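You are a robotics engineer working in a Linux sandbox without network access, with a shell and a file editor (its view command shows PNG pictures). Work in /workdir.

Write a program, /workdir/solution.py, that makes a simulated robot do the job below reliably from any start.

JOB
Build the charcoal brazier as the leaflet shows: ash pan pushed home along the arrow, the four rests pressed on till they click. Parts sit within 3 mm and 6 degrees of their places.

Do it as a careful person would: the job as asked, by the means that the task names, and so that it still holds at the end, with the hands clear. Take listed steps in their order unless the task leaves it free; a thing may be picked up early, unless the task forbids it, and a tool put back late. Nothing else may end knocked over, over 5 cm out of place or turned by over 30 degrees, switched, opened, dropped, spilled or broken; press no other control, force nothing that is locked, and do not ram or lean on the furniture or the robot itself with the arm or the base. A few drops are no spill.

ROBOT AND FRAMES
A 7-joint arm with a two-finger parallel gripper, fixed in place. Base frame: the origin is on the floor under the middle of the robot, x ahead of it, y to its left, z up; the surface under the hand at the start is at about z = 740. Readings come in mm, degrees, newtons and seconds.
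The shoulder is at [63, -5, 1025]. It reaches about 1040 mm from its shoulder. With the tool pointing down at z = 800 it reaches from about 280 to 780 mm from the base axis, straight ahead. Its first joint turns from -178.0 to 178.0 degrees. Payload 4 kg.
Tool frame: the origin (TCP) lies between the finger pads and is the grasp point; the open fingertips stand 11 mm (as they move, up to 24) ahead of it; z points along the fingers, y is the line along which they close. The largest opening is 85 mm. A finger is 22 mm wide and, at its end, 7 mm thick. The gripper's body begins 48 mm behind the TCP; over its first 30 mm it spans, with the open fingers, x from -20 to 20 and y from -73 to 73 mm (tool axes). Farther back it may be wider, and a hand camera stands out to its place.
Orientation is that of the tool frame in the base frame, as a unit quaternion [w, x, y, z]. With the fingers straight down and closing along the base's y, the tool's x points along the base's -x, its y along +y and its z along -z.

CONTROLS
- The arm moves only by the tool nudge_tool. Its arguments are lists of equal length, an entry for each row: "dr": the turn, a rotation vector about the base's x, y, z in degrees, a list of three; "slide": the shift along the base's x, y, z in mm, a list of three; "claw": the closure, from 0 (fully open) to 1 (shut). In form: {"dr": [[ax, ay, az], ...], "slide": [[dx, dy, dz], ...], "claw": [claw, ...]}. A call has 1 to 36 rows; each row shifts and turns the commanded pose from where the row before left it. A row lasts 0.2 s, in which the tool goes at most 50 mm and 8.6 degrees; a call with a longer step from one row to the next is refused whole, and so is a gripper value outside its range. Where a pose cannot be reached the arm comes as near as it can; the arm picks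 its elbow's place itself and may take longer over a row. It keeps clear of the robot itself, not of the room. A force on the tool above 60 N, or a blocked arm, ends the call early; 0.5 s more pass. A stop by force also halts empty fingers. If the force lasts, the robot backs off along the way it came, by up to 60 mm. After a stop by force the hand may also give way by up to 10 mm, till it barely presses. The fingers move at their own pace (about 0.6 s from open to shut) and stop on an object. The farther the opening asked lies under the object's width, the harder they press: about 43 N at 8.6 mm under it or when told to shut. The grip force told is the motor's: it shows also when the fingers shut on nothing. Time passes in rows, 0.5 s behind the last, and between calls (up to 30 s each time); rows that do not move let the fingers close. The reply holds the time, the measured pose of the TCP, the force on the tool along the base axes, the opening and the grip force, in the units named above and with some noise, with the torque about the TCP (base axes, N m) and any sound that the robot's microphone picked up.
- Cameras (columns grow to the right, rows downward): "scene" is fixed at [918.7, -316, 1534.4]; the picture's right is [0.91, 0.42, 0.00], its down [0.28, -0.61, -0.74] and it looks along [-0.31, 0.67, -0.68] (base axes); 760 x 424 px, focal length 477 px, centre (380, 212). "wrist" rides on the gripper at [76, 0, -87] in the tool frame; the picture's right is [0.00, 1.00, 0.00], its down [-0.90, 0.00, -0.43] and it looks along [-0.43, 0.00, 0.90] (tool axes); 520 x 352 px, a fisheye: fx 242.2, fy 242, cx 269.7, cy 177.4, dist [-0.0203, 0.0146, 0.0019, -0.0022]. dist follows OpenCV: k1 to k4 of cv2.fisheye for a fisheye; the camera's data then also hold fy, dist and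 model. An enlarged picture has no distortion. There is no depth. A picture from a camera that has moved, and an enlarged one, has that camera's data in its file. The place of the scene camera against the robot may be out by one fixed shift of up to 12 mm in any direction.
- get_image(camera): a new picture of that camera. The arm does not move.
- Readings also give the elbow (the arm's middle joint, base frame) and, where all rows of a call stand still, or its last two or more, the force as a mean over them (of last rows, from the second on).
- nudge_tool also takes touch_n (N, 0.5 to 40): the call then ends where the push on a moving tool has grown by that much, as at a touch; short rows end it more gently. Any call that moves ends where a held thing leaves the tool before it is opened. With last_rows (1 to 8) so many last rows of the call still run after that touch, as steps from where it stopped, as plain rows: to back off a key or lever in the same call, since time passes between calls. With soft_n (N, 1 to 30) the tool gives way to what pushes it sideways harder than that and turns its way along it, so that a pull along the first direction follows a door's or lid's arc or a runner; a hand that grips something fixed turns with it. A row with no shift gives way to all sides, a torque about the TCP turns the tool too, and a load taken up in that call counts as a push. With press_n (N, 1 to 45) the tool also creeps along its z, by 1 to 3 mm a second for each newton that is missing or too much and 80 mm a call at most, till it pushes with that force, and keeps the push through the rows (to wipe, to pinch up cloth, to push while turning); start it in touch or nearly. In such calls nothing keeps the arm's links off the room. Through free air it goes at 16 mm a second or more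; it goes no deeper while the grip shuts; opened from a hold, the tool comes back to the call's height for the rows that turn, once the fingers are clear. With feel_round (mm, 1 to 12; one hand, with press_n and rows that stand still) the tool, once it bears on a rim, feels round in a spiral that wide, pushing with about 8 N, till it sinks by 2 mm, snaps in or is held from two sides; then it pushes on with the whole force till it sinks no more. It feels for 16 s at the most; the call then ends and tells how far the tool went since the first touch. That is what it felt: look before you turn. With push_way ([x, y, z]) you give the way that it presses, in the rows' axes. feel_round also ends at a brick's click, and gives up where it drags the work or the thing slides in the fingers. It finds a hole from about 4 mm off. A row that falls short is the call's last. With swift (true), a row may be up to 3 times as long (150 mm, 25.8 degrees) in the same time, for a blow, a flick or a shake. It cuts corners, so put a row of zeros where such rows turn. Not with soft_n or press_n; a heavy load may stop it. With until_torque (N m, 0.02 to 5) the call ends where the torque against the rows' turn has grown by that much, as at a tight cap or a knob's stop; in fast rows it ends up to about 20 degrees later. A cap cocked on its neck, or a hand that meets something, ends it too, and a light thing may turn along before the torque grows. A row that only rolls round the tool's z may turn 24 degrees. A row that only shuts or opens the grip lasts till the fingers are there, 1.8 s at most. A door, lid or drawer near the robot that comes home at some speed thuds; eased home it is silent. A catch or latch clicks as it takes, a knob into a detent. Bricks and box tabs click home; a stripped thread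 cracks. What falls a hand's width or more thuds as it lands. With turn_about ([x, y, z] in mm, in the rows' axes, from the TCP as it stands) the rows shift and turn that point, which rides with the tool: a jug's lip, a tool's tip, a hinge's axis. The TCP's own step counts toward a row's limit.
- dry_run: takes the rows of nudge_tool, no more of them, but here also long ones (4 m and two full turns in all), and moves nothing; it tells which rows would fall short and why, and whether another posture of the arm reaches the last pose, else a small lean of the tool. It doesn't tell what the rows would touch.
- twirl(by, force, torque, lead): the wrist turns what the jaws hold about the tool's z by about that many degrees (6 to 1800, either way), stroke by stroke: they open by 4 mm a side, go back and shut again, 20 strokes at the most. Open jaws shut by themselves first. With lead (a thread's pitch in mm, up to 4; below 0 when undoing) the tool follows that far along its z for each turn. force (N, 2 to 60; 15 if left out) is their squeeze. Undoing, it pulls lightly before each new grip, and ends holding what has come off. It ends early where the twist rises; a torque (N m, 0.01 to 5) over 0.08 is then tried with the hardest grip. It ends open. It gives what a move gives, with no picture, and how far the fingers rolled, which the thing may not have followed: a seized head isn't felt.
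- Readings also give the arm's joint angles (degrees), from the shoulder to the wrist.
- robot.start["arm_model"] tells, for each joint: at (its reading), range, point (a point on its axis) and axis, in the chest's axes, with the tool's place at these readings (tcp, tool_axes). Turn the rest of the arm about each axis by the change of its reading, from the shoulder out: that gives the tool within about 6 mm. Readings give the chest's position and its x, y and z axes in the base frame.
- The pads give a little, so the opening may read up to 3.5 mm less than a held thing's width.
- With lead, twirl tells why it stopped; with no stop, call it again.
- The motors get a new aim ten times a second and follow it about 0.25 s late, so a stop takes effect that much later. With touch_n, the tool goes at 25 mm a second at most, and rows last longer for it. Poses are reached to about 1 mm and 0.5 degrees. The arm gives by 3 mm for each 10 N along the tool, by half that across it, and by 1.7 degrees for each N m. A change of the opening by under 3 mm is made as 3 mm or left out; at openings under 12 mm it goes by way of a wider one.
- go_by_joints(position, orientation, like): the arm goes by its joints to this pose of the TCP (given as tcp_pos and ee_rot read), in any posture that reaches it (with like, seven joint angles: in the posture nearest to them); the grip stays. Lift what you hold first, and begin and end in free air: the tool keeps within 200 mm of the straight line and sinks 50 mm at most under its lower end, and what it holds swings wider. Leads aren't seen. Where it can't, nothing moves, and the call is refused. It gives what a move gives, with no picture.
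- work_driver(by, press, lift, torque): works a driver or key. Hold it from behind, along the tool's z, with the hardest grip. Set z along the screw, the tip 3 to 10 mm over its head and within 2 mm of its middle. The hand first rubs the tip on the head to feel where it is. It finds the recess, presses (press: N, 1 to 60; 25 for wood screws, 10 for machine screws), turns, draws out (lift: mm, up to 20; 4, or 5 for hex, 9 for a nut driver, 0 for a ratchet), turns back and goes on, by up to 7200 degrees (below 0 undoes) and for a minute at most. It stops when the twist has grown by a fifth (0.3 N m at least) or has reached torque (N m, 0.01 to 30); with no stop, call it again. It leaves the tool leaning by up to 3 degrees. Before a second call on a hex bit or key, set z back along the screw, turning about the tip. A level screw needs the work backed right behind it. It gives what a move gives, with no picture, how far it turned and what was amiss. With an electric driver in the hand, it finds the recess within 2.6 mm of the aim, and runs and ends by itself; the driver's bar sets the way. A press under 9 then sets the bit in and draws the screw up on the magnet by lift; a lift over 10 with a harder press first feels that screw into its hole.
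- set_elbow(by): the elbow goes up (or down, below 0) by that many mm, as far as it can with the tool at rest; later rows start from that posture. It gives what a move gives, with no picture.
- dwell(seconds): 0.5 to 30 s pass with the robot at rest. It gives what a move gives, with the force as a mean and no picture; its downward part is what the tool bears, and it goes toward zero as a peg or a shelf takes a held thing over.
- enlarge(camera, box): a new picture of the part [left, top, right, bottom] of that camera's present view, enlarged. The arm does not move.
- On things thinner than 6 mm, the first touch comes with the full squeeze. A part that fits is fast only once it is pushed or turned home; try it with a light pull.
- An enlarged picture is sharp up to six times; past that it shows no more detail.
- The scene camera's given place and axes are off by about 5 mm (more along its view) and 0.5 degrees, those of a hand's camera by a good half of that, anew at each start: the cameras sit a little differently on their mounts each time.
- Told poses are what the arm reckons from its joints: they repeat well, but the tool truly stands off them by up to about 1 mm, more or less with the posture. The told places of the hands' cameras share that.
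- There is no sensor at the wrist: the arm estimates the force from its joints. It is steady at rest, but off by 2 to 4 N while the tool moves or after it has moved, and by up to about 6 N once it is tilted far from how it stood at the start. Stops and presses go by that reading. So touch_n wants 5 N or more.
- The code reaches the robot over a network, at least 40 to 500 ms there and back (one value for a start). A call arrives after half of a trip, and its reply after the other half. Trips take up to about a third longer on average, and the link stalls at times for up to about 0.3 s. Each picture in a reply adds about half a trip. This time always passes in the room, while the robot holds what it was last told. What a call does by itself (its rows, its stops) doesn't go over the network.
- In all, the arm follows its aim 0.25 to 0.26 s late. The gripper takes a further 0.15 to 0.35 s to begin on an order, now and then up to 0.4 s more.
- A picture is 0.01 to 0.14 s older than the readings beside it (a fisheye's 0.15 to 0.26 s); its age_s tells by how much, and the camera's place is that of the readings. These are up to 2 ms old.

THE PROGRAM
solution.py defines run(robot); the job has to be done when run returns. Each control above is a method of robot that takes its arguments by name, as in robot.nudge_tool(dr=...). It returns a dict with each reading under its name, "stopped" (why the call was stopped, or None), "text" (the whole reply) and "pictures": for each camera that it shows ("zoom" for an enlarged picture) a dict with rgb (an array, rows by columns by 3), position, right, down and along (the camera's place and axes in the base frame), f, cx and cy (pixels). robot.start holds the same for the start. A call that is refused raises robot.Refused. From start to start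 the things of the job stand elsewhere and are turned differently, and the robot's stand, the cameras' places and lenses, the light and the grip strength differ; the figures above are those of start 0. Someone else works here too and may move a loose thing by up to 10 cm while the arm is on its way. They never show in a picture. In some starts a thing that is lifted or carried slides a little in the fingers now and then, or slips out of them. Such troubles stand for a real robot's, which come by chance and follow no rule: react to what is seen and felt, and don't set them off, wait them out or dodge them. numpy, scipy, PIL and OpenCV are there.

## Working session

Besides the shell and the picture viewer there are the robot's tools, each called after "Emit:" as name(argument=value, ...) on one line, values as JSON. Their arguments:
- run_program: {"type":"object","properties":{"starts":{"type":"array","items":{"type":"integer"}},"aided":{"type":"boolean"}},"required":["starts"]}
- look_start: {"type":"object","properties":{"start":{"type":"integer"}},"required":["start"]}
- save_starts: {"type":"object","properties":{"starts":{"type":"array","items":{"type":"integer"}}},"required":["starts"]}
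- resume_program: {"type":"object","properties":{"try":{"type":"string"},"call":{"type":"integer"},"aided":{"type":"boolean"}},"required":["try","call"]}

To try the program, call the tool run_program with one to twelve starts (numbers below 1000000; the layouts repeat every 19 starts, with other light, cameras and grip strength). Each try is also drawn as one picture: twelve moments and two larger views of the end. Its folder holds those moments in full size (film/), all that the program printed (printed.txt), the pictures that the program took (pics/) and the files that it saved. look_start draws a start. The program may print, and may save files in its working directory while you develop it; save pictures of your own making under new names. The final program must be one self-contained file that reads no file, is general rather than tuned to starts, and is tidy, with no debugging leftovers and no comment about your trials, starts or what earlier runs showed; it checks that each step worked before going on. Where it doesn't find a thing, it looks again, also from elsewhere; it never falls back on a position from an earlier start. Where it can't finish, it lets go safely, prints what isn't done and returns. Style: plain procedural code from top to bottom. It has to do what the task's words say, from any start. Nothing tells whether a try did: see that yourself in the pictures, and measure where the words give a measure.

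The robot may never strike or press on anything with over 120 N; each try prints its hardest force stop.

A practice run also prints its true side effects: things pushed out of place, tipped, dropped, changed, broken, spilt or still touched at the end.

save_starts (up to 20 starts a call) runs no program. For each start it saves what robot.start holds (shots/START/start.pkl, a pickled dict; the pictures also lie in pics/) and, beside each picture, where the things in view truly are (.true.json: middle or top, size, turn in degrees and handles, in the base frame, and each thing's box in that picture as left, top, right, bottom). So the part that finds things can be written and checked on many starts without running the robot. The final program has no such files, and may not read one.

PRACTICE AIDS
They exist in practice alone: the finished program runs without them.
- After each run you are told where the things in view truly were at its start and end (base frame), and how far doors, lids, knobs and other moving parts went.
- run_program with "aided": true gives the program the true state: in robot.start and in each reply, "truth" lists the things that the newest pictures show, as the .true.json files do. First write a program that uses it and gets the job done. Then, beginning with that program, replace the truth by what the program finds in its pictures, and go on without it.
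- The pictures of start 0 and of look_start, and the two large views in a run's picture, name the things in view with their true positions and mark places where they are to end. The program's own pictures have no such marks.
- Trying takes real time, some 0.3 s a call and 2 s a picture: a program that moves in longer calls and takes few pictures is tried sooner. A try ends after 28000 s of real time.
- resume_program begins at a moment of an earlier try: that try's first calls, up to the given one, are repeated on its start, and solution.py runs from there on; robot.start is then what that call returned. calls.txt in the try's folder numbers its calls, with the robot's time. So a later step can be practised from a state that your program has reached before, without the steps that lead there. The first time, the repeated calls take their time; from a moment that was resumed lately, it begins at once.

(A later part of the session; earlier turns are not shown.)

```bash
cd /workdir && cat dev/p4*.py dev/p5*.py
```

```text
# ---------------------------------------------------------------- what the arm can reach, and what is in its way

def polar(T):
    """Azimuth and radius round the arm's base, height, the hand's twist against the azimuth, and its lean."""
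    out = T[:3, 3] - SHOULDER
    upright = T @ np.diag([1.0, -1.0, -1.0, 1.0])
    yaw = yaw_of(upright)
    lean = turn_of(flat(0, 0, 0, -yaw) @ upright)
    return np.array([bearing(out), np.hypot(*out[:2]), T[2, 3], wrap(yaw - bearing(out)), *lean[:2]])


def unpolar(v):
    p = SHOULDER + v[1] * heading(v[0])
    return flat(p[0], p[1], v[2], v[0] + v[3]) @ pose(turn=(v[4], v[5], 0)) @ np.diag([1.0, -1.0, -1.0, 1.0])


def wrist_of(T):
    return T[..., :3, 3] - WRIST * T[..., :3, 2] - SHOULDER


def stretch(T):
    """How far the wrist is from the shoulder at tool poses; infinite where the arm can't take a pose.

    Poses at which the upper arm would lean back count as such: the shoulder flips over there.
    """
    x, y, z = np.moveaxis(wrist_of(T), -1, 0)
    out, span = np.hypot(x, y), np.sqrt(x * x + y * y + z * z)
    upper, fore = (np.arctan2(z, out) + side * np.arccos(np.clip((span ** 2 + a * a - b * b) / (2 * span * a), -1, 1))
                   for side, a, b in ((1, UPPER_ARM, FOREARM), (-1, FOREARM, UPPER_ARM)))
    straight = (x * T[..., 0, 2] + y * T[..., 1, 2]) / out * np.cos(fore) + T[..., 2, 2] * np.sin(fore)
    off_base = np.linalg.norm(T[..., :2, 3] - SHOULDER[:2], axis=-1)
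    return np.where((258 < span) & (span < REACH) & (upper < 1.52) & (off_base > 225) & (straight > -0.4), span, np.inf)


def strain(tools):
    """How awkward rows of tool poses are; infinite if one is out of reach or twists the wrist too far."""
    tools = np.asarray(tools)
    twist = abs(wrap(bearing(tools[..., :3, 1]) + 90 - bearing(wrist_of(tools)))).max(-1)
    return np.maximum(0, stretch(tools).max(-1) - 680) / 20 + np.where(twist < 155, (twist / 130) ** 4, np.inf)


def others(*left_out):
    return [t for t in S.things if t is not S.held and t not in left_out]


def in_the_way(m, poses, things, margin):
    """The things that a shape comes too near at any of the poses."""
    return [t for t in things if any(touching(m, T, SHAPES[t.kind], t.pose, margin) for T in poses)]


def burden():
    """The hand and what it holds, as shapes with their poses in the tool's axes."""
    return [(hand_shape(round(S.gap)), np.eye(4))] + ([(SHAPES[S.held.kind], S.grip)] if S.held else [])


def headroom():
    """The height at which things are carried over all else but the leaflet."""
    return max([put(t.pose, SHAPES[t.kind].bounds)[:, 2].max() for t in others() if t.kind != "leaflet"] + [TABLE + 126]) + 20


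def overhead(T):
    lowest = min(put(T @ G, m.skin)[:, 2].min() for m, G in burden())
    return raised(T, max(0, headroom() - lowest))


def tucked(T):
    """The nearest pose, further in or out, that is within reach and clear of the leaflet."""
    outward = heading(bearing(T[:3, 3] - SHOULDER))
    tall = [t for t in S.things if t.kind == "leaflet"]
    for d in sorted(range(-400, 250, 8), key=abs):
        U = shifted(T, d * outward)
        if stretch(U) < np.inf and not any(in_the_way(m, [U @ G], tall, 12) for m, G in burden()):
            return U
    return T


# ---------------------------------------------------------------- moving the arm

def note(reply):
    """Takes in the readings of a reply. Tells why its call was stopped, if it was."""
    w, x, y, z = reply["ee_rot"]
    S.reply = reply
    S.tool = pose(reply["tcp_pos"], Rotation.from_quat([x, y, z, w]).as_rotvec(degrees=True))
    S.gap = reply["finger_gap"]
    S.clicked = S.clicked or "snap" in str(reply.get("heard"))
    if S.held and S.gap < 1:
        thing, S.held = S.held, None
        thing.lost = S.tool @ S.grip
        raise Trouble(f"the {thing.kind} has left the fingers")
    if S.held and S.gap < S.width - 1.5:    # the fingers are closing further, maybe on nothing
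        S.width = S.gap
        note(S.robot.dwell(seconds=0.5))
    return reply.get("stopped")


def between(A, B, t):
    T = pose(turn=t * turn_of(B @ inv(A))) @ A
    T[:3, 3] = A[:3, 3] + t * (B[:3, 3] - A[:3, 3])
    return T


def follow(path, speed=200.0, **options):
    """Moves the tool through the poses of path, easing in and out. Tells why it was stopped, if it was."""
    path = [S.tool] + list(path)
    steps = [apart(A, B) for A, B in zip(path, path[1:])]
    clock = np.r_[0, np.cumsum([max(d / speed, a / 40, 1e-6) for d, a in steps])] / ROW_TIME
    calls = int(np.ceil(clock[-1] / 29))
    span = clock[-1] / calls
    easing = [0.3, 0.65] if speed > 60 and span > 2 else []
    pace = np.array(easing + [1.0] * int(np.ceil(span - 2 * sum(easing))) + easing[::-1])
    for call in range(calls):
        last, slide, dr = S.tool, [], []
        for t in span * (call + np.cumsum(pace) / pace.sum()):
            k = min(np.searchsorted(clock, t) - 1, len(steps) - 1)
            T = between(path[k], path[k + 1], (t - clock[k]) / (clock[k + 1] - clock[k]))
            d, w = T[:3, 3] - last[:3, 3], turn_of(T @ inv(last))
            share = 1 / max(1, np.linalg.norm(d) / 49, np.linalg.norm(w) / 8.4)
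            slide.append((d * share).tolist())
            dr.append((w * share).tolist())
            last = between(last, T, share)
        stopped = note(S.robot.nudge_tool(dr=dr, slide=slide, claw=[S.claw] * len(dr), **options))
        if stopped:
            break
    return stopped


def move(path, speed=200.0):
    stopped = follow(path, speed)
    if stopped and "left the tool" in stopped and not S.held:   # the arm has felt the last thing it touched go
        stopped = follow(path[np.argmin([apart(S.tool, T)[0] for T in path]):], speed)
    if stopped:
        raise Trouble(f"a move was stopped: {stopped}")


def way_left(T):
    """The shift that brings the held part, or else the TCP, to where it is at a pose of the tool.

    It is given in whole mm, since the arm goes by those.
    """
    point = S.grip[:3, 3] if S.held else np.zeros(3)
    return np.rint(put(T, point) - put(S.tool, point))


def aim(T):
    """Takes out what is left of the way to a pose."""
    if apart(S.tool, T)[1] > 0.7:
        move([T], 60)
    if way_left(T).any():
        move([shifted(S.tool, way_left(T))], 60)
    if np.linalg.norm(way_left(T)) > 3 or apart(S.tool, T)[1] > 2:
        raise Trouble("a pose was not reached")


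def rise():
    """Goes straight up till the hand and what it holds are above the things on the table."""
    height = overhead(S.tool)[2, 3] - S.tool[2, 3]
    if height > 3:
        move([tucked(raised(S.tool, h)) for h in np.linspace(0, height, int(height / 25) + 2)[1:]], 150)


def travel(goal):
    """Takes the hand up, round the arm's base and down to a pose."""
    rise()
    top = overhead(goal)
    a, b = polar(S.tool), polar(top)
    wrist = S.reply["joint angles"][6]
    a[3] = wrist + wrap(a[3] - wrist)
    count = int(abs((b - a) / (5, 40, 40, 10, 10, 10)).max()) + 2
    move([tucked(overhead(unpolar(a + (b - a) * t))) for t in np.linspace(0, 1, count)[1:]], 230)
    height = top[2, 3] - goal[2, 3]
    if height > 3 or apart(S.tool, goal)[0] > 6:
        move([tucked(raised(goal, h)) for h in np.linspace(height, 0, int(height / 25) + 2)[1:-1]] + [goal], 120)


def straighten():
    """Brings the elbow back into line when it has swung aside, so that the first joint doesn't run into its end."""
    az = bearing(wrist_of(S.tool))
    if abs(S.reply["joint angles"][0] - az) > 45:
        twist = np.clip(polar(S.tool)[3], -140, 140)
        travel(tool_at(SHOULDER + 440 * heading(az) + (0, 0, 40), az + twist))
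        note(S.robot.go_by_joints(position=S.reply["tcp_pos"], orientation=S.reply["ee_rot"], like=[az, 12, 0, 88, 0, 80, twist]))


def feel(goal, force=13.0, speed=25.0):
    """Shifts straight to a pose unless something is met, and tells how far short of it the tool has ended."""
    way = way_left(goal)
    end = shifted(S.tool, way)
    follow([end], speed, touch_n=force)
    return float((end[:3, 3] - S.tool[:3, 3]) @ unit(way))


def press(force, **options):
    still = [[0, 0, 0]] * 10
    note(S.robot.nudge_tool(dr=still, slide=still, claw=[S.claw] * 10, press_n=force, push_way=[0, 0, -1], **options))


def jaws(gap):
    S.claw = float(np.clip(1 - gap / 85, 0, 1))
    note(S.robot.nudge_tool(dr=[[0, 0, 0]], slide=[[0, 0, 0]], claw=[S.claw]))


# ---------------------------------------------------------------- knowing where the things are
# A thing is "fixed", "racked" (a panel in the rack), "loose" (level on the table), "astray" (lying anyhow) or "built".
# While it has to be looked for again, its "lost" is the pose near which it should be.

def add_thing(kind, T, state):
    S.things.append(Thing(kind=kind, pose=T, state=state, site=None, stuck=False, lost=None, upset=False,
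                          tries=0, searches=0))
    return S.things[-1]


def blinds(*left_out):
    held = [(SHAPES[S.held.kind], S.tool @ S.grip)] if S.held else []
    return held + [(SHAPES[t.kind], t.pose) for t in others(*left_out)]


def built():
    return [t for t in S.things if t.state == "built"]


def brazier():
    """The frame and all that is built on it, as one shape."""
    m = shape()
    add_shape(m, SHAPES["frame"], np.eye(4))
    for part in built():
        add_shape(m, SHAPES[part.kind], part.site)
    m.paints = [] if len(built()) > 4 else SHAPES["frame"].paints
    return m


def share_in_view(points, tool, covers):
    """The share of the points that the camera sees from a tool pose, past some shapes."""
    uv, eye = fisheye(points, tool), put(tool, S.mount[:3, 3])
    seen = (uv > (60, 0)).all(1) & (uv < np.array(S.lens["rgb"].shape[1::-1]) - (60, 0)).all(1)
    for m, T in [(finger_shape(round(S.gap)), tool), *covers]:
        seen[seen] = ~hidden(points[seen], eye, m, T)
    return seen.mean()


def look_from_above(p, radius, height, twist=None, aside=(0, 0, 0)):
    """A picture of the table round p, from over it or over a point aside of it, with the fingers out of the way."""
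    az = bearing(p - SHOULDER)
    twist = np.clip(S.reply["joint angles"][6], -110, 110) if twist is None else twist
    for back in [*sorted(range(-200, 700, 20), key=abs), 0]:
        d = aside - back * heading(az)
        slant = np.degrees(np.arctan2(np.linalg.norm(d), height)) * unit(np.cross((0, 0, 1), d))
        T = pose(turn=slant) @ tool_at((0, 0, 0), az + twist, 10)
        T = shifted(T, (*p[:2], TABLE + height) + d - put(T, S.mount[:3, 3]))
        if stretch(T) < REACH - 10:
            break
    travel(tucked(overhead(T)))
    return picture(np.vstack([circle((*p[:2], z), radius) for z in (TABLE, max(TABLE, p[2]) + 60)]))


def survey(twist, shift=0):
    """Pictures of all of the table that the arm can reach."""
    azimuths = sorted(np.arange(-48, 81, 32) + shift, reverse=bool(polar(S.tool)[0] > 16))
    return [look_from_above(SHOULDER + 590 * heading(az), 380, 500, twist) for az in azimuths]


def find(kind, views, top, known, m=None, guess=None):
    """Where a kind of thing shows best in a top view, apart from the known things, and the share of its edges that do.

    The share is 0 if the thing doesn't show. At a guess that the search doesn't bear out, it has to show more clearly.
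    """
    m, least = m or SHAPES[kind], LEAST_SCORE[kind]
    covers = [(SHAPES[t.kind], t.pose) for t in known]
    level = [(SHAPES[t.kind], t.pose) for t in known if t.state != "astray"]
    peaks = [(score, T) for score, T in search(kind, m, top) if score > least
             and not any(hidden(put(T, [(0, 0, -1)]), put(T, (0, 0, 2000)), *other)[0] for other in level)][:4]
    starts = [(score, T @ P) for score, T in peaks if score > peaks[0][0] - 0.3 for P in MIX_UPS.get(kind, [np.eye(4)])]
    if guess is not None:
        starts.append((max([least] + [score for score, T in peaks if apart(T, guess)[0] < 20]), guess))
    results = [(0, 0, None)]
    for score, start in starts:
        turn = {"rest": 0, "toppled rest": 9}.get(kind, 3)
        T, share = fit(m, start, views, (2.5, 2.5, 0, 0, 0, turn), blinds=covers)
        results.append((score + 2 * share, share * (share > LEAST_SHARE[kind] + 0.25 * (score == least)), T))
    _, share, T = max(results, key=lambda result: result[0])
    return T, share


def calibrate(frame_pose):
    """Finds how the camera really sits on the hand, from three looks at the frame. Gives the frame's pose."""
    side = np.sign(S.reply["joint angles"][6]) or 1
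    views = [look_from_above(frame_pose[:3, 3], 140, height, twist * side)
             for twist, height in ((115, 300), (0, 350), (-115, 300))]
    m = SHAPES["frame"]
    for _, T in search("frame", m, top_view(views, frame_pose[:2, 3], 270))[:2]:
        S.mount = mount_of(S.lens, S.home)
        T, _ = fit(m, T, views, (3, 3, 0, 0, 0, 2), trim=(3.5, 3.5, 3.5, 0.3, 0.3, 0.3))
        T, share = fit(m, T, views, (1, 1, 0, 0, 0, 0.5), trim=(1, 1, 1, 0.2, 0.2, 0.2))
        if share > 0.55:
            return T
    S.mount = mount_of(S.lens, S.home)
    raise Trouble("the looks at the frame don't agree")


def add_panels(rack, views):
    """Adds the rack's four panels, of which the reddest is the front."""
    S.rack, redness = rack, []
    for slot in SLOTS:
        points = put(rack.pose @ slot, box(range(-60, 61, 10), (0,), (70, 82)))
        redness.append(sum(sample(view.colours["red"] + 1, project(view, points[None])[0]).sum() for view in views))
    for k, slot in enumerate(SLOTS):
        add_thing("front" if k == np.argmax(redness) else "wall", rack.pose @ slot, "racked").site = slot


def take_stock():
    """Looks over the table till the frame and all the other things are found."""
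    side = np.sign(S.reply["joint angles"][6]) or 1
    missing = ["bowl", "griddle", "pan", "rack", "grate", "rest", "rest", "rest", "rest", "leaflet"]
    for twist, shift in ((90 * side, 0), (-90 * side, 16), (0, -16)):
        straighten()
        views = survey(twist, shift)
        if not S.frame:
            T, share = find("frame", views, top_view(views, *WHOLE_TABLE), [])
            try:
                S.frame = share and add_thing("frame", calibrate(T), "loose")
            except Trouble:
                continue
        top = top_view(views, *WHOLE_TABLE)
        for kind in missing[:] if S.frame else []:
            T, share = find(kind, views, top, S.things, rack_shape(True) if kind == "rack" else None)
            if share:
                missing.remove(kind)
                add_thing(kind, T, "fixed" if kind in ("rack", "leaflet") else "loose")
                if kind == "rack":
                    add_panels(S.things[-1], views)
        if S.frame and set(missing) <= {"leaflet"}:
            S.table = ConvexHull(np.vstack([footprint(t.kind, t.pose) for t in S.things])).equations
            return
    raise Trouble("not found: " + ", ".join(missing if S.frame else ["frame"]))


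def footprint(kind, T):
    skin = SHAPES[kind].skin
    return put(T, skin[skin[:, 2] < 1])[:, :2]


def set_pose(thing, T):
    """Notes a thing's pose; the parts put on the frame and the panels in the rack go with it."""
    change, thing.pose = T @ inv(thing.pose), T
    for t in S.things:
        on_frame = t.state == "built" or (t.state == "astray" and not t.upset)
        if (thing is S.frame and on_frame) or (thing is S.rack and t.state == "racked"):
            t.pose = change @ t.pose


def whole(thing):
    """A thing's shape, and the things that it is made of."""
    return (brazier(), [thing, *built()]) if thing is S.frame else (SHAPES[thing.kind], [thing])


def confirm(thing, *views):
    """Corrects a thing's pose by pictures. Tells whether it is still about there."""
    thing = S.rack if thing.state == "racked" else thing
    m, members = whole(thing)
    spread = (2, 2, 2, 2, 2, 2) if thing.state == "astray" else (3, 3, 0, 0, 0, 2 * bool(PERIOD[thing.kind]))
    T, share = fit(m, thing.pose, views, spread, blinds=blinds(*members))
    if share > LEAST_SHARE[thing.kind] + 0.1:
        set_pose(thing, T)
    return share > LEAST_SHARE[thing.kind] + 0.1


def spot(thing, views, area):
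    """Searches pictures for a thing on the table; a rest that was upset may have toppled. Tells whether it was found."""
    m, members = whole(thing)
    top = top_view(views, *area)
    forms = {kind: SHAPES[kind] for kind in RESTS} if thing.kind in RESTS and thing.upset else {thing.kind: m}
    results = [(*find(kind, views, top, others(*members), m, thing.pose), kind) for kind, m in forms.items()]
    T, share, kind = max(results, key=lambda result: result[1])
    if share:
        thing.kind, thing.state = kind, "loose"
        set_pose(thing, flat(*T[:3, 3], yaw_of(thing.pose) + wrap(yaw_of(T) - yaw_of(thing.pose), PERIOD[kind] or 1e-6)))
    return share > 0


def surroundings(thing, radius):
    return thing.pose[:2, 3], radius + 40 + np.linalg.norm(SHAPES[thing.kind].bounds[:, :2], axis=1).max()


def refind(thing, *views):
    """Measures a thing in pictures, or else searches them for it. Tells whether it shows."""
    return confirm(thing, *views) or spot(thing, views, surroundings(thing, 110))


def seek(thing):
    """Looks for a thing that is not where it was: near there from two sides, then all over the table."""
    for twist in (None, -100 * (np.sign(S.reply["joint angles"][6]) or 1)):
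        if spot(thing, [look_from_above(thing.pose[:3, 3], 240, 420, twist)], surroundings(thing, 170)):
            return
    if not spot(thing, survey(90, 8), WHOLE_TABLE):
        raise Trouble(f"the {thing.kind} is not to be found")


def review(p, *needed):
    """Looks at the table round p, and brings what is known of the loose things there up to date."""
    view = look_from_above(p, 230, 380)
    lost = []
    for t in others():
        if t.state == "loose" and np.linalg.norm((t.pose[:3, 3] - p)[:2]) < 260:
            shown = share_in_view(put(t.pose, SHAPES[t.kind].points[::5]), S.tool, blinds(*whole(t)[1]))
            if (shown > 0.75 or t in needed) and not confirm(t, view):
                lost.append(t)
    for t in lost:
        if not spot(t, [view], surroundings(t, 130)):
            seek(t)


def look_round(p, radius, height, first):
    """Three pictures of the table round p from different sides."""
    az = bearing(p - SHOULDER) + first
    return [look_from_above(p, radius, height, aside=140 * heading(az + a)) for a in (0, 120, 240)]


def find_fallen(thing):
    """Looks for a part that may have fallen, first from afar and then from close by, and notes how it lies."""
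    kind = "rest" if thing.kind in RESTS else thing.kind
    m = FACES.get(kind) or SHAPES[kind]
    attitudes = [np.eye(4)] + [ON_ITS_FACE] * (kind in ("rest", *FACES)) + [ON_ITS_SIDE] * (kind in FACES)
    guesses = [thing.pose, thing.lost] + [S.frame.pose @ site for name, site in STEPS if name == kind]
    if kind in FACES:
        guesses += [S.rack.pose @ slot @ flat(x, 0, 0) for slot in SLOTS for x in range(-48, 49, 16)]
    thing.searches += 1
    p = put(thing.lost, m.middle)
    views = look_round(np.r_[p[:2], TABLE], 230, 380, 60 + 40 * thing.searches)
    frame_hidden = np.linalg.norm((p - S.frame.pose[:3, 3])[:2]) < 260 and not refind(S.frame, *views)
    for t in others(thing):
        t.upset = t.upset or np.linalg.norm((p - t.pose[:3, 3])[:2]) < 200
    T = locate(m, attitudes, p, 55 if thing.searches % 2 else 100, views, blinds(thing), guesses)
    thing.kind, thing.pose, was = kind, T, thing.pose
    close = look_round(put(T, m.middle), 25 + m.high[0] * 1.3, 280, 40 * thing.searches)
    T = locate(m, attitudes, put(T, m.middle), 10, close + views * (kind != "rest"), blinds(thing), [T, *guesses])
    T, share = fit(m, T, close, (1, 1, 1, 1, 1, 1), blinds=blinds(thing))
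    thing.pose, thing.upset = was, True
    if share > 0.5:
        settle(thing, T)
        if frame_hidden:
            refind(S.frame, *views, *close)
        review(put(T, m.middle))
    elif kind in FACES:
        raise Trouble(f"the {kind} is not to be found")
    else:
        thing.pose = flat(*p[:2], TABLE, yaw_of(thing.lost))
        seek(thing)
    thing.lost, thing.searches = None, 0


def settle(thing, T):
    """Notes a fallen part's pose; of those that look the same, the one that stands most upright."""
    if thing.kind in FACES:
        T = T @ UPSIDE_DOWN if thing.kind == "wall" and T[2, 2] < 0 else T
        T = T @ flat(0, 0, 0, 180) if T[2, 1] < 0 else T
        if thing.state == "racked" and np.linalg.norm((T - thing.pose)[:3, 3]) < 4 and tilt_of(T) < 5:
            return
    elif thing.kind == "rest" and tilt_of(T) > 40:
        thing.kind, T = "toppled rest", T @ flat(0, 0, 0, bearing(-T[2, :2])) @ inv(ON_ITS_SIDE)
    air = put(T, SHAPES[thing.kind].skin)[:, 2].min() - TABLE
    T = raised(T, -air) if air < 4 else T
    level = thing.kind not in FACES and air < 4 and tilt_of(T) < (12 if thing.kind in RESTS else 3)
    thing.pose, thing.state = (laid_flat(thing.kind, T), "loose") if level else (T, "astray")


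def laid_flat(kind, T):
    """The pose in which a part would lie on the table, straight below a pose."""
    attitude = ON_ITS_FACE if kind in FACES else np.eye(4)
    low = flat(0, 0, TABLE, yaw_of(T @ inv(attitude))) @ attitude
    return shifted(low, (put(T, SHAPES[kind].middle) - put(low, SHAPES[kind].middle)) * (1, 1, 0))
```

```bash
cd /workdir && cat dev/p6*.py
```

```text
# ---------------------------------------------------------------- choosing grips and places

def way_to(kind, site, frame):
    """The poses through which a part comes to a site on the frame, from the last back to the first."""
    way = [frame @ P for P in PAN_WAY[::-1]] if kind == "pan" else [frame @ site]
    return way + [raised(way[-1], h) for h in (30, max(52, TABLE + 150 - way[-1][2, 3]))]


def alike(kind, site):
    """The turns of a site that give the same result."""
    return [site @ flat(0, 0, 0, a) for a in range(0, 360, PERIOD[kind] or 30)]


def skid(start, goal, grip):
    """How far the frame's far corner has to skid sideways when it is slid by a post.

    The frame follows its post like a trailer, and the fingers can twist it only a little.
    """
    D = inv(start) @ goal
    turn = np.radians(yaw_of(D))
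    way = complex(*D[:2, 3]) * np.exp(-0.5j * turn) / np.sinc(turn / (2 * np.pi))
    return abs((way / complex(*unit(grip.pose[:2, 3]))).imag - 94 * turn) + 10 * abs(turn)


def arc(start, goal, t):
    """The pose a share t along the even, level arc between two poses."""
    turn = np.radians(yaw_of(inv(start) @ goal)) + 1e-6
    way = complex(*(goal - start)[:2, 3]) * np.expm1(1j * turn * t) / np.expm1(1j * turn)
    return shifted(start @ flat(0, 0, 0, np.degrees(turn * t)), (way.real, way.imag, 0))


def best_plan(thing, start, ways, lifting=True):
    """The best grip to take a thing at start and bring it along one of the ways, with the loose things in its way."""
    grips = [grip for grip in GRIPS[thing.kind]
             if grip.lifts == lifting and (thing is not S.frame or skid(start, ways[0][0], grip) < 32)]
    holds = np.array([grip.pose for grip in grips]).reshape(-1, 1, 4, 4)
    takes = np.array([raised(start @ flat(0, 0, h), up) for h, up in ((0, 0), (25, 0), (50, 0), (50, 40))]) @ holds
    brings = np.array(ways) @ holds[:, None]
    swing = abs(wrap(bearing(brings[:, :, 0, :3, 1]) - bearing(takes[:, :1, :3, 1])))
    costs = (strain(takes) + [grip.cost for grip in grips])[:, None] + strain(brings) + swing / 400
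    near = others(*whole(thing)[1])
    beside = [t for t in near if ways[0][0][2, 3] < TABLE + 1 or not (t in (S.frame, S.rack) or t.state == "built")]
    if thing.kind == "pan" and in_the_way(SHAPES["pan"], [raised(start, h) for h in (15, 30)], built(), 0):
        return None     # it is caught under the front

    @lru_cache(None)
    def met_taking(g):
        return (in_the_way(hand_shape(grips[g].opening), takes[g], near, 3.5)
                or in_the_way(finger_shape(grips[g].width), takes[g, :1], near, 2))

    best = SimpleNamespace(cost=np.inf)
    for g, w in zip(*np.unravel_index(np.argsort(costs, axis=None), costs.shape)):
        if costs[g, w] >= best.cost:
            break
        if not all(map(is_light, met_taking(g))) or costs[g, w] + 6 * len(met_taking(g)) >= best.cost:
            continue
        hand = hand_shape(grips[g].opening)
        met = met_taking(g) + in_the_way(hand, brings[g, w], near, 3.5)
        met += in_the_way(SHAPES[thing.kind], ways[w], beside, 7 if lifting else 11)
        blockers = list(dict.fromkeys(met))
        cost = costs[g, w] + 6 * len(blockers)
        lowest = min(put(T, hand.skin)[:, 2].min() for T in (takes[g, 0], brings[g, w, 0]))
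        if all(map(is_light, blockers)) and cost < best.cost and lowest > TABLE + 2:
            sweep = [(hand, [*takes[g], *brings[g, w]]), (SHAPES[thing.kind], ways[w])]
            best = SimpleNamespace(act=carry if lifting else slide, cost=cost, grip=grips[g], way=ways[w],
                                   blockers=blockers, sweep=sweep)
    return best if best.cost < np.inf else None


def is_light(thing):
    return thing.state in ("loose", "astray") and thing.kind not in ("frame", *FACES) and not thing.stuck


def on_table(kind, T, overhang=5):
    corners = put(T, SHAPES[kind].skin)
    return (corners[corners[:, 2] < TABLE + 1, :2] @ S.table[:, :2].T + S.table[:, 2]).max() < overhang


def places_near(thing, turns):
    """Other poses on the table for a thing, the nearest first, each with the length of the move."""
    m, low = SHAPES[thing.kind], laid_flat(thing.kind, thing.pose)
    shifts = [np.zeros(3)] + [d * heading(a) for d in range(25, 400, 25) for a in range(0, 360, 15)]
    moves = [(np.linalg.norm(d) + abs(turn) * m.high[0] / 70, d, turn) for d in shifts for turn in turns]
    for length, d, turn in sorted(moves, key=lambda option: option[0])[1:]:
        T = shifted(low @ flat(0, 0, 0, turn), d)
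        if on_table(thing.kind, T):
            yield length, T


def plan_shift(thing, goal):
    """How to bring a thing to another place on the table: lifted if it can be, else slid or dragged."""
    plan = best_plan(thing, thing.pose, [[raised(goal, h) for h in (0, 30, 90)]])
    if plan or thing.state == "astray":
        return plan or plan_drag(thing, goal)
    distance, angle = apart(thing.pose, goal)
    way = [arc(goal, thing.pose, t) for t in np.linspace(0, 1, int(distance / 30 + angle / 15) + 2)[:-1]]
    return best_plan(thing, thing.pose, [way], lifting=False)


def plan_drag(thing, goal):
    """How to drag a fallen part to a goal, with the shut fingers pressed on it."""
    m, near, start = SHAPES[thing.kind], others(thing), thing.pose
    change = put(goal, m.middle) - put(start, m.middle)
    way = change * (1, 1, 0)
    steps = np.linspace(0, 1, int(np.linalg.norm(way) / 10) + 2)[1:, None] * way
    lows = [shifted(goal, d - way) for d in steps]
    props = in_the_way(m, [shifted(goal, (0, 0, h) - way) for h in (0, 10)], near, 5)
    met = in_the_way(m, [shifted(raised(start, 4), d) for d in steps], near, -0.5)
    met += in_the_way(m, lows, [t for t in near if t not in props], 5)
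    if not all(map(is_light, met)):
        return None
    for aside in [np.zeros(3)] + [28 * heading(a) for a in range(0, 360, 60)]:
        below = put(start, m.middle) * (1, 1, 0) + aside + (0, 0, TABLE - 1)
        height = 1000 * cover(put(inv(start), [below]), put(inv(start), below + (0, 0, 1000)), m.solids)[0]
        tools = [tool_at(below + (0, 0, height), yaw, lean) @ pose((0, 0, -24)) for yaw in ANY_WAY for lean in (0, 20)]
        paths = [[raised(T, 50), T, *[shifted(T, d) for d in steps[::-3]], shifted(raised(T, 6), change)] for T in tools]
        for path in sorted(paths, key=strain) if height else []:
            blockers = list(dict.fromkeys(met + in_the_way(hand_shape(0), path, [t for t in near if t not in props], 4)
                                          + in_the_way(hand_shape(0), path, props, 1)))
            if strain(path) < np.inf and all(map(is_light, blockers)):
                return SimpleNamespace(act=drag, tool=path[1], shift=way, goal=goal, blockers=blockers,
                                       sweep=[(hand_shape(0), path), (m, lows)])
    return None


def plan_scoop(panel, start, goals):
    """How to get a finger under an edge of a lying panel, and raise that edge till the panel lies between the pads."""
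    m, near, best = SHAPES[panel.kind], others(panel), None
    opening, props = 32, in_the_way(m, [start], near, 2)
    hand, spots = hand_shape(opening), (0, 16, -16, 32, -32, 55, -55)
    for edge, x, slope, depth, yaw in product(range(4), spots, (25, 30, 35, 40, 45), (18, 13, 9), (0, 180)):
        wide, deep = (68, 45)[::1 - 2 * (edge % 2)]
        seat = flat(0, -deep, 0) @ inv(QUARTERS[edge]) @ ON_ITS_FACE    # the panel in the axes of its far edge
        hinge, rim = start @ inv(seat), (x, -2 * deep, 0)
        tipped = [hinge @ pose(turn=(-a, 0, 0)) for a in np.linspace(0, slope, 9)]
        under = hinge @ pose(turn=(90 - slope, 0, 0)) @ tool_at((0, opening / 2, fingertip(opening) - depth), yaw)
        path = [shifted(under, put(T, rim) - hinge[:3, 3]) for T in tipped]
        entry = shifted(path[0], -3 * hinge[:3, 1])
        path = [raised(entry @ flat(0, 0, -35), 40), entry @ flat(0, 0, -35), entry, *path]
        on_edge = abs(x) < wide - 12 and (abs(x) > 50 or (panel.kind, edge) != ("front", 2))
        if not on_edge or strain(path) == np.inf or put(entry, hand.skin)[:, 2].min() < TABLE:
            continue
        hold = inv(seat) @ pose(rim, (90, 0, 0)) @ tool_at((0, 1, fingertip(2) - depth), yaw)
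        ways = [[raised(T, h) for h in (0, 30, 90)] for T in goals if (T @ hold)[2, 2] < -0.9]
        way = min(ways, key=lambda way: strain(np.array(way) @ hold), default=None)
        poses = [raised(T @ seat, 5) for T in tipped[1:]]
        blockers = list(dict.fromkeys(in_the_way(hand, path, near, 1.5) + in_the_way(m, poses, near, -0.5)))
        if way is None or not all(map(is_light, blockers)):
            continue
        cost = strain(np.array(way) @ hold) + strain(path) + slope / 3 + abs(x) / 30 + 2 * (edge % 2) - depth / 2
        cost += sum(20 if t in props else 6 for t in blockers) + 2 * bool(in_the_way(hand, path, near, 4))
        if cost < (best.cost if best else np.inf):
            grip = SimpleNamespace(pose=hold, width=2, opening=opening, cost=0)
            best = SimpleNamespace(act=scoop, cost=cost, grip=grip, way=way, path=path, blockers=blockers,
                                   sweep=[(hand, path), (m, poses)])
    return best


def stands(panel):
    """The poses in which a panel can stand in its slot of the rack: on any edge, and facing either way."""
    return [S.rack.pose @ panel.site @ R @ pose((0, 0, half), (0, turn, 0)) @ flat(0, 0, -45)
            for R in QUARTERS[::2] for turn, half in ((0, 45), (90, 68), (180, 45), (270, 68))]


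def plan_rerack(panel, takeable):
    """How to stand a fallen panel in the rack, such that it can be taken from there.

    A panel that lies on top of something may have to be dragged first, till an edge juts out.
    """
    goals = [T for T in stands(panel) if takeable(T)]
    ways = [[raised(T, h) for h in (0, 30, 90)] for T in goals]
    plan = ways and (best_plan(panel, panel.pose, ways) or plan_scoop(panel, panel.pose, goals))
    if plan:
        return plan
    plans = []
    for d, a in product((25, 45), range(0, 360, 30)):
        T = shifted(panel.pose, d * heading(a))
        beyond = put(T, SHAPES[panel.kind].middle) + 15 * heading(a)
        borne = any(hidden(np.array([beyond - (0, 0, 12)]), beyond, SHAPES[t.kind], t.pose)[0] for t in others(panel))
        if borne and (step := plan_drag(panel, T)) and (then := plan_scoop(panel, T, goals)):
            plans.append((then.cost + 6 * len(step.blockers) + d / 20, step))
    if not plans:
        raise Trouble(f"the {panel.kind} lies where the fingers can't get hold of it")
    return min(plans, key=lambda option: option[0])[1]


def plan_righting(rest, T):
    """How to stand up a rest that lies toppled at a pose."""
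    if abs(T[2, 3] - TABLE) > 0.1:
        return None
    stands = [flat(*T[:3, 3], yaw) @ inv(ON_ITS_SIDE) for yaw in ANY_WAY]
    return best_plan(rest, T, [[raised(stand, h) for h in (0, 30, 90)] for stand in stands])


def plan_elsewhere(thing, suits):
    """How to bring a thing to the nearest free place that suits."""
    best = None
    for length, T in places_near(thing, (0, 45, -45, 90, -90) if PERIOD[thing.kind] else (0,)):
        if best and length > best.cost:
            break
        if not in_the_way(SHAPES[thing.kind], [T], others(thing), 25) and suits(T):
            plan = plan_shift(thing, T)
            if plan and (not best or length + 200 * len(plan.blockers) < best.cost):
                best, plan.cost = plan, length + 200 * len(plan.blockers)
    if not best:
        thing.stuck = True
        raise Trouble(f"there is no better place for the {thing.kind}")
    return best


def free_place():
    """The nearest free pose on the table at which the held thing can be set down."""
    for _, T in places_near(S.held, (0, 60, -60)):
        tool = T @ inv(S.grip)
        if strain([tool]) < np.inf and not any(in_the_way(m, [tool @ G], others(), 25) for m, G in burden()):
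            return T
    return S.held.pose


def workable(frame):
    """Whether every part can be put on the frame at this pose, clear of the rack and the leaflet."""
    fixed = [t for t in others() if t.state in ("fixed", "racked")]
    if in_the_way(SHAPES["pan"], [frame @ P for P in PAN_WAY], fixed, 8):
        return False
    if not any(push_fits(push, frame, fixed) for push in PUSHES):
        return False
    for kind, site in STEPS:
        way = way_to(kind, site, frame)
        grips = [grip for grip in GRIPS[kind] if grip.lifts and (grip.pose[1, 2] > 0.1 if kind == "pan" else grip.lean <= 24)]
        tools = np.array(way) @ np.array([grip.pose for grip in grips])[:, None]
        if all(in_the_way(hand_shape(grips[g].opening), tools[g], fixed, 6) for g in np.flatnonzero(strain(tools) < np.inf)):
            return False
    return True


def push_fits(push, frame, things):
    tools = [frame @ flat(0, y, z) @ push for y, z in ((-90, 80), (-90, 18), (-27, 18))]
    return strain(tools) < np.inf and not in_the_way(hand_shape(0), tools, things, 3.5)


def plan_frame():
    """How to slide the frame to the nearest pose at which it can be built on, with room for error."""
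    best, m = None, SHAPES["frame"]
    fixed = [t for t in others() if t.state in ("fixed", "racked")]
    light = [t for t in others() if is_light(t) and t.kind != "pan"]
    for length, T in places_near(S.frame, range(-180, 180, 15)):
        if best and length > best.cost:
            break
        outward = 12 * heading(bearing(T[:3, 3] - SHOULDER))
        if in_the_way(m, [T], fixed, 25) or not all(workable(shifted(T, outward) @ flat(0, 0, 0, a)) for a in (-6, 6)):
            continue
        plan = plan_shift(S.frame, T)
        if plan:
            plan.blockers += [t for t in in_the_way(m, [T], light, 35) if t.kind in RESTS and t not in plan.blockers]
            later = in_the_way(SHAPES["pan"], [T @ P for P in PAN_WAY], light, 10)
            plan.cost = length + sum(90 + 2 * SHAPES[t.kind].high[0] for t in plan.blockers + later)
            best = plan if not best or plan.cost < best.cost else best
    if not best:
        raise Trouble("there is no place where the frame can be built on")
    return best
```

```bash
cd /workdir && cat dev/p7*.py
```

```text
# ---------------------------------------------------------------- taking, holding and letting go

def grasp(thing, grip):
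    """Closes the fingers on a thing. Tells whether it has: it may have been moved since it was seen."""
    S.last_grip, kind, before = grip, thing.kind, thing.pose
    jaws(grip.opening)
    travel(thing.pose @ flat(0, 0, 50) @ grip.pose)
    view = picture(put(thing.pose, 1.3 * SHAPES["rack" if thing.state == "racked" else kind].bounds))
    if thing.state == "loose" and not spot(thing, [view], surroundings(thing, 30)):
        thing.upset = True
        seek(thing)
        return False
    if thing.state != "loose" and not confirm(thing, view):
        thing.lost = thing.pose if thing.state == "astray" else None
        raise Trouble(f"the {kind} is not where it was left")
    distance, angle = apart(before, thing.pose)
    if distance > 10 or angle > 8 or thing.kind != kind:
        return False
    aim(thing.pose @ flat(0, 0, 40) @ grip.pose)
    if feel(thing.pose @ grip.pose) > 3:
        raise Trouble(f"the fingers met something beside the {kind}")
    close_on(thing, grip)
    return True


def close_on(thing, grip):
    jaws(0)
    if not grip.width - min(3.5, 0.6 * grip.width) < S.gap < grip.width + 3:
        raise Trouble(f"the fingers have not closed on the {thing.kind}")
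    S.held, S.width, S.clicked, thing.lost = thing, S.gap, False, None
    S.grip = S.taken = inv(grip.pose)


def gauge(view=None):
    """Measures how the held part sits in the fingers. A panel is seen edge on, so its pitch and height hardly show."""
    m, T = SHAPES[S.held.kind], S.tool @ S.taken
    view = view or picture(put(T, m.bounds))
    pitch = 0.15 if S.held.kind in FACES else 1
    slight, far = (1.5, 0.7, 1.5, 1, 2 * pitch, 1), (5, 1, 6, 3, 9 * pitch ** 2, 3)
    results = [fit(m, T, [view], spread, axes=S.tool) for spread in (slight, far)]
    slid = results[1][1] > results[0][1] + 0.1
    T, share = results[slid]
    if share < (0.35 if pitch < 1 else 0.5):
        raise Trouble(f"the {S.held.kind} has slid too far in the fingers")
    S.grip = inv(S.tool) @ T
    S.taken = S.grip if slid else S.taken


def let_go():
    """Opens the fingers and takes them up and off what they held."""
    S.held = None
    jaws(S.last_grip.opening)
    move([tucked(raised(S.tool, 55))], 80)


def set_down(goal):
    """Lowers the held thing to a pose on the table, and lets go of it where it comes to stand."""
    thing, end = S.held, goal @ inv(S.grip)
    travel(raised(end, 45))
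    short = feel(raised(end, -1))
    if thing.kind == "toppled rest" and tilt_of(goal) > 80:
        thing.kind, goal = "rest", goal @ ON_ITS_SIDE
    level = abs(goal[2, 3] - TABLE) + tilt_of(goal) < 0.5
    thing.state, thing.lost = ("loose", None) if level and short < 14 else ("astray", goal)
    set_pose(thing, goal)
    let_go()


def put_in_rack(goal):
    """Stands the held panel in its slot of the rack."""
    panel, stand = S.held, inv(S.rack.pose) @ goal
    travel(overhead(goal @ inv(S.grip)))
    view = picture(put(S.rack.pose, SHAPES["rack"].bounds))
    confirm(S.rack, view)
    gauge()
    for aside in (0, 1.3, -1.3, 2.6, -2.6, 3.9, -3.9):
        end = S.rack.pose @ stand @ flat(0, aside, 0) @ inv(S.grip)
        move([raised(end, 35)], 60)
        if feel(raised(end, -1)) < 14:
            panel.state, panel.pose = "racked", S.rack.pose @ stand
            return let_go()
    raise Trouble(f"the {panel.kind} does not go into the rack")


def carry(thing, plan):
    """Lifts a thing to another place on the table, or a panel into the rack."""
    if grasp(thing, plan.grip):
        move([raised(S.tool, 30)], 60)
        gauge()
        (put_in_rack if thing.kind in FACES else set_down)(plan.way[0])


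def slide(thing, plan):
    """Grips a thing that is too heavy or too far away to be lifted, and slides it over the table."""
    if not grasp(thing, plan.grip):
        return
    for P in plan.way[::-1]:
        stopped = follow([P @ plan.grip.pose], 25, touch_n=28)
        if stopped or S.gap > S.width + 2.5:    # it has begun to twist out of the fingers
            break
    set_pose(thing, flat(*(S.tool @ S.grip)[:2, 3], TABLE, yaw_of(S.tool @ S.grip)))
    let_go()
    seek(thing)
    if stopped:
        raise Trouble(f"the {thing.kind} does not slide")


def drag(thing, plan):
    """Presses the shut fingers on a fallen part and drags it along."""
    jaws(0)
    travel(raised(plan.tool, 25))
    feel(raised(plan.tool, -25), 10)
    press(12)
    way = plan.shift * min(1, 190 / np.linalg.norm(plan.shift))
    thing.lost = shifted(plan.goal, way - plan.shift)
    follow([shifted(S.tool, way)], 35, press_n=12, push_way=[0, 0, -1])
    move([raised(S.tool, 40)], 20)


def scoop(panel, plan):
    """Gets a finger under an edge of a lying panel, raises that edge, grips it and stands the panel in the rack."""
    S.last_grip, before = plan.grip, panel.pose
    jaws(plan.grip.opening)
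    if not confirm(panel, look_from_above(put(before, SHAPES[panel.kind].middle), 110, 300)) or apart(before, panel.pose)[0] > 5:
        panel.lost = panel.pose
        return
    _, outside, entry, *way = plan.path
    travel(outside)
    aim(outside)
    panel.lost = panel.pose
    if feel(entry, 10) > 3:
        raise Trouble(f"the finger does not get under the {panel.kind}")
    move(way, 30)
    close_on(panel, plan.grip)
    put_in_rack(plan.way[0])


def shift(thing, plan):
    """Moves a thing as planned, once the plan's way is free."""
    if plan.blockers:
        make_room(plan, plan.way[0] if thing is S.frame else S.frame.pose)
    else:
        plan.act(thing, plan)


def make_room(plan, frame):
    """Sets aside a thing that is in the way of a plan, to where it won't be in the pan's way into the frame either."""
    thing = plan.blockers[0]
    sweep = plan.sweep + [(SHAPES["pan"], [frame @ P for P in PAN_WAY])]

    def clear(T):
        return not any(touching(SHAPES[thing.kind], T, m, P, 38) for m, poses in sweep for P in poses)

    review(thing.pose[:3, 3], thing)
    aside = plan_elsewhere(thing, clear)
    if aside.blockers:
        raise Trouble(f"the {thing.kind} can't be set aside")
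    aside.act(thing, aside)


# ---------------------------------------------------------------- putting parts on the frame

def lookout(top):
    """A tool pose near top from which the brazier shows well past the held part."""
    m = brazier()
    points = put(S.frame.pose, m.points[::4])
    options = []
    for d in [np.zeros(3)] + [r * heading(a) for r in (90, 170) for a in range(0, 360, 45)]:
        T = tucked(shifted(top, d))
        shown = share_in_view(points, T, [(m, S.frame.pose), (SHAPES[S.held.kind], T @ S.grip)])
        options.append((min(shown, 0.25) - np.linalg.norm(d) / 2500, T))
    return max(options, key=lambda option: option[0])[1]


def measure_frame(place):
    """Brings the held part near a place on the frame, and measures where the frame stands."""
    for _ in range(4):
        travel(lookout(overhead(S.frame.pose @ place @ inv(S.grip))))
        view = picture(put(S.frame.pose, brazier().bounds))
        if confirm(S.frame, view):
            return
        if not spot(S.frame, [view], surroundings(S.frame, 110)):
            seek(S.frame)
    raise Trouble("the frame can't be made out")


def line_up(place):
    """Brings the held part over a place on the frame, measuring both. Gives the tool's pose with the part there."""
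    measure_frame(place)
    travel(overhead(S.frame.pose @ place @ inv(S.grip)))
    gauge()
    goal = S.frame.pose @ place @ inv(S.grip)
    entry = raised(goal, max(25, 136 - place[2, 3]))
    if strain([entry, goal]) == np.inf or in_the_way(hand_shape(round(S.gap)), [entry, goal], others(), 0):
        raise Trouble(f"the {S.held.kind} sits badly in the fingers")
    aim(entry)
    return goal


def lower_in(site):
    """Lowers a panel, the bowl, the grate or the griddle into its place. Tells whether it went all the way."""
    goal = line_up(site)
    if S.held.kind == "grate" and feel(raised(goal, 18)) < 3:   # nothing centres it, so it is measured again close up
        view = picture(put(S.frame.pose @ flat(0, 0, 60), SHAPES["bowl"].bounds))
        gauge(view)
        confirm(S.frame, view)
        goal = S.frame.pose @ site @ inv(S.grip)
        aim(raised(goal, 18))
    return feel(raised(goal, -3)) < (22 if S.held.kind in FACES else 7)


def find_pin(site):
    """Measures the held rest and its pin in one picture. Gives the tool's pose with the rest on the pin."""
    goal = S.frame.pose @ site @ inv(S.grip)
    travel(tucked(overhead(shifted(goal, -30 * heading(bearing(goal[:3, 0]))))))
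    pin = raised(S.frame.pose @ site, -site[2, 3])
    view = picture(np.vstack([put(S.tool @ S.grip, SHAPES["rest"].bounds), put(pin, 1.05 * PIN.bounds)]))
    gauge(view)
    steps = np.arange(-3, 4, 1.5)
    results = [fit(PIN, shifted(pin, d), [view], (0.7, 0.7, 0, 0, 0, 0), blinds=[(SHAPES["rest"], S.tool @ S.grip)])
               for d in box(steps, steps, (0,))]
    seen, share = max(results, key=lambda result: result[1] - 0.03 * apart(pin, result[0])[0])
    return raised(seen if share > 0.5 else pin, site[2, 3]) @ inv(S.grip)


def press_on(site):
    """Sets a rest on its pin and presses it. Tells whether it is on the pin."""
    measure_frame(site)
    goal = find_pin(site)
    aim(raised(goal, 30))
    if 7 < feel(goal) < 19:     # it stands on the pin's tip
        press(30, feel_round=4)
    if way_left(goal)[2] > -7 and not S.clicked:
        press(34)
    return way_left(goal)[2] > -7


def push_down(rest):
    """Presses on the top of a rest that has slid in the fingers instead of clicking."""
    jaws(0)
    on_top = shifted(S.tool, put(rest.pose, (0, 0, 31)) - put(S.tool, (0, 0, fingertip(0))))
    aim(raised(on_top, 14))
    if feel(raised(on_top, -1)) < 9:
        press(45)
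    move([raised(S.tool, 30)], 80)


def slide_in(site):
    """Slides the pan through the front till the fingers are near it. Tells whether it got so far."""
    if feel(line_up(PAN_WAY[0])) > 3:
        raise Trouble("something is in the pan's way")
    gauge()
    first, last = (S.frame.pose @ P @ inv(S.grip) for P in (PAN_WAY[0], PAN_WAY[-1]))
    aim(first)
    if feel(last, 9) > 4:
        move([first], 60)
        return False
    feel(raised(last, -4))
    return True


def push_home(pan, site):
    """Pushes the pan by its knob along the arrow."""
    push = next((P for P in PUSHES if push_fits(P, S.frame.pose, others(pan))), None)
    if push is None:
        raise Trouble("the pan's knob can't be reached")
    out = (inv(S.frame.pose) @ pan.pose)[1, 3] - site[1, 3]
    start, end = (S.frame.pose @ site @ flat(0, y, 0) @ push for y in (out - 9, 3))
    jaws(0)
    travel(raised(start, 40))
    if feel(start) > 3:
        raise Trouble("something is behind the pan's knob")
    feel(end, 10)
    move([S.tool @ inv(push) @ flat(0, -12, 0) @ push], 40)
    pan.pose = S.frame.pose @ site


def sits(part, site):
    """Looks at a part that was put on the frame, and tells whether it is at its site."""
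    for _ in range(3):
        view = look_from_above(put(S.frame.pose, (0, -95, 0) if part.kind == "pan" else 0.5 * site[:3, 3]), 150, 330)
        if confirm(S.frame, view):
            break
        seek(S.frame)
    spread = (2, 2, 1.5, 1, 1, 2 * bool(PERIOD[part.kind]))
    T, share = fit(SHAPES[part.kind], part.pose, [view], spread, blinds=blinds(part))
    if share > 0.35:
        part.pose = T
    distance, angle = apart(S.frame.pose @ site, T)
    return share > 0.35 and distance < {"grate": 2, "pan": 2.6}.get(part.kind, 4) + 0.4 * part.tries and angle < 5


def fetch(kind, site):
    """Takes the handiest part of a kind. Gives its site, or None if something else had to be done first."""
    sites = alike(kind, site)
    ways = [way_to(kind, s, S.frame.pose) for s in sites]

    def effort(part, T):
        plan = best_plan(part, T, ways)
        return plan.cost if plan else np.inf

    def handy(T):
        plan = best_plan(part, shifted(T, 10 * heading(bearing(T[:3, 3] - SHOULDER))), ways)
        return plan and not plan.blockers

    def takeable(T):
        return effort(part, T) < np.inf or (kind == "wall" and effort(part, T @ UPSIDE_DOWN) < np.inf)

    parts = [t for t in S.things if t.kind == kind and t.state != "built"]
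    for t in parts:
        if kind == "wall" and t.upset and effort(t, t.pose @ UPSIDE_DOWN) < effort(t, t.pose):
            t.pose = t.pose @ UPSIDE_DOWN
    part = min(parts, key=lambda t: min(effort(t, t.pose), 1000) - 100 * (t.state == "astray"))
    if kind == "pan":
        review(put(S.frame.pose, PAN_WAY[0][:3, 3]))
    if part.state == "loose":
        review(part.pose[:3, 3], part)
    if part.kind != kind:
        return None
    plan = best_plan(part, part.pose, ways)
    if not plan and part.state == "racked":
        raise Trouble(f"the {kind} can't be brought to the frame")
    if not plan:
        shift(part, plan_rerack(part, takeable) if kind in FACES else plan_elsewhere(part, handy))
    elif plan.blockers:
        make_room(plan, S.frame.pose)
    elif grasp(part, plan.grip):
        move([raised(S.tool, 30)], 60)
        gauge()
        return next(s for s, way in zip(sites, ways) if way is plan.way)
    return None


def landed(kind, site):
    """A part that has fallen into its site, or a pan that only needs pushing; and that site, turned as the part is."""
    for part, turned in product(S.things, alike(kind, site)):
        if (part.kind, part.state) == (kind, "astray") and (part.upset or kind == "pan"):
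            off = inv(S.frame.pose @ turned) @ part.pose
            off[1, 3] -= np.clip(off[1, 3], -75, 0) * (kind == "pan")
            if np.linalg.norm(off[:3, 3]) < 7 and np.linalg.norm(turn_of(off)) < (18 if kind == "rest" else 6):
                return part, turned
    return None, site


def install(kind, site):
    """One attempt at a step of the leaflet, or at what has to come first. Tells whether the step is done."""
    straighten()
    for thing in S.things:
        if thing.lost is not None:
            find_fallen(thing)
    if not built() and not workable(S.frame.pose):
        review(S.frame.pose[:3, 3], S.frame)
        shift(S.frame, plan_frame())
        return False
    rest = next((t for t in S.things if t.kind == "toppled rest"), None)
    if rest and kind == "rest":
        shift(rest, plan_righting(rest, rest.pose) or plan_elsewhere(rest, lambda T: plan_righting(rest, T)))
        return False
    S.clicked = False
    part, site = landed(kind, site)
    if not part:
        site = fetch(kind, site)
        if site is None:
            return False
        seat = {"pan": slide_in, "rest": press_on}.get(kind, lower_in)
        if not any(seat(site) for _ in range(3)):
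            raise Trouble(f"the {kind} does not go into its place")
        part = S.held
        part.pose, part.state = S.tool @ S.grip if kind == "pan" else S.frame.pose @ site, "astray"
        let_go()
    if kind == "pan":
        push_home(part, site)
    if kind == "rest" and not S.clicked:
        push_down(part)
    if (kind == "rest" and S.clicked) or sits(part, site):
        part.state, part.site, part.pose = "built", site, S.frame.pose @ site
    part.tries, part.upset = part.tries + 1, False
    return part.state == "built"


def recover():
    """Puts back what is held, and takes the open hand up."""
    if S.held and S.held.kind in FACES:
        put_in_rack(min(stands(S.held), key=lambda T: strain([T @ inv(S.grip)]) + 9 * (T @ inv(S.grip))[2, 2]))
    elif S.held:
        set_down(S.held.pose if S.held.state == "loose" else free_place())
    elif S.last_grip and S.gap < S.last_grip.opening - 4:
        jaws(S.last_grip.opening)
    rise()


def persist(kind, site):
    """Repeats a step of the leaflet till it is done, recovering from trouble on the way."""
    troubles = []
    for _ in range(30):
        try:
            if troubles and troubles[-1]:
                recover()
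            if install(kind, site):
                return
            troubles.append(None)
        except (Trouble, S.robot.Refused) as trouble:
            print("Trying again:", trouble)
            troubles.append(trouble)
            if S.last_grip:
                S.last_grip.cost += 0.5     # another grip may do better
            if sum(map(bool, troubles)) == 10:
                raise
    raise Trouble("it did not work out")


def run(robot):
    S.robot, S.claw, S.last_grip, S.clicked = robot, 1.0, None, False
    S.things, S.frame, S.rack, S.held = [], None, None, None
    note(robot.start)
    S.lens = robot.start["pictures"]["wrist"]
    S.home, S.mount = S.tool, mount_of(S.lens, S.tool)
    try:
        take_stock()
        for kind, site in STEPS:
            persist(kind, site)
        print("The brazier is built.")
    except (Trouble, robot.Refused) as trouble:
        print(f"Stopped: {trouble}. Not done:", ", ".join(kind for kind, _ in STEPS[len(built()):]))
    try:
        recover()
    except (Trouble, robot.Refused) as trouble:
        print("The hand could not be taken clear:", trouble)
```

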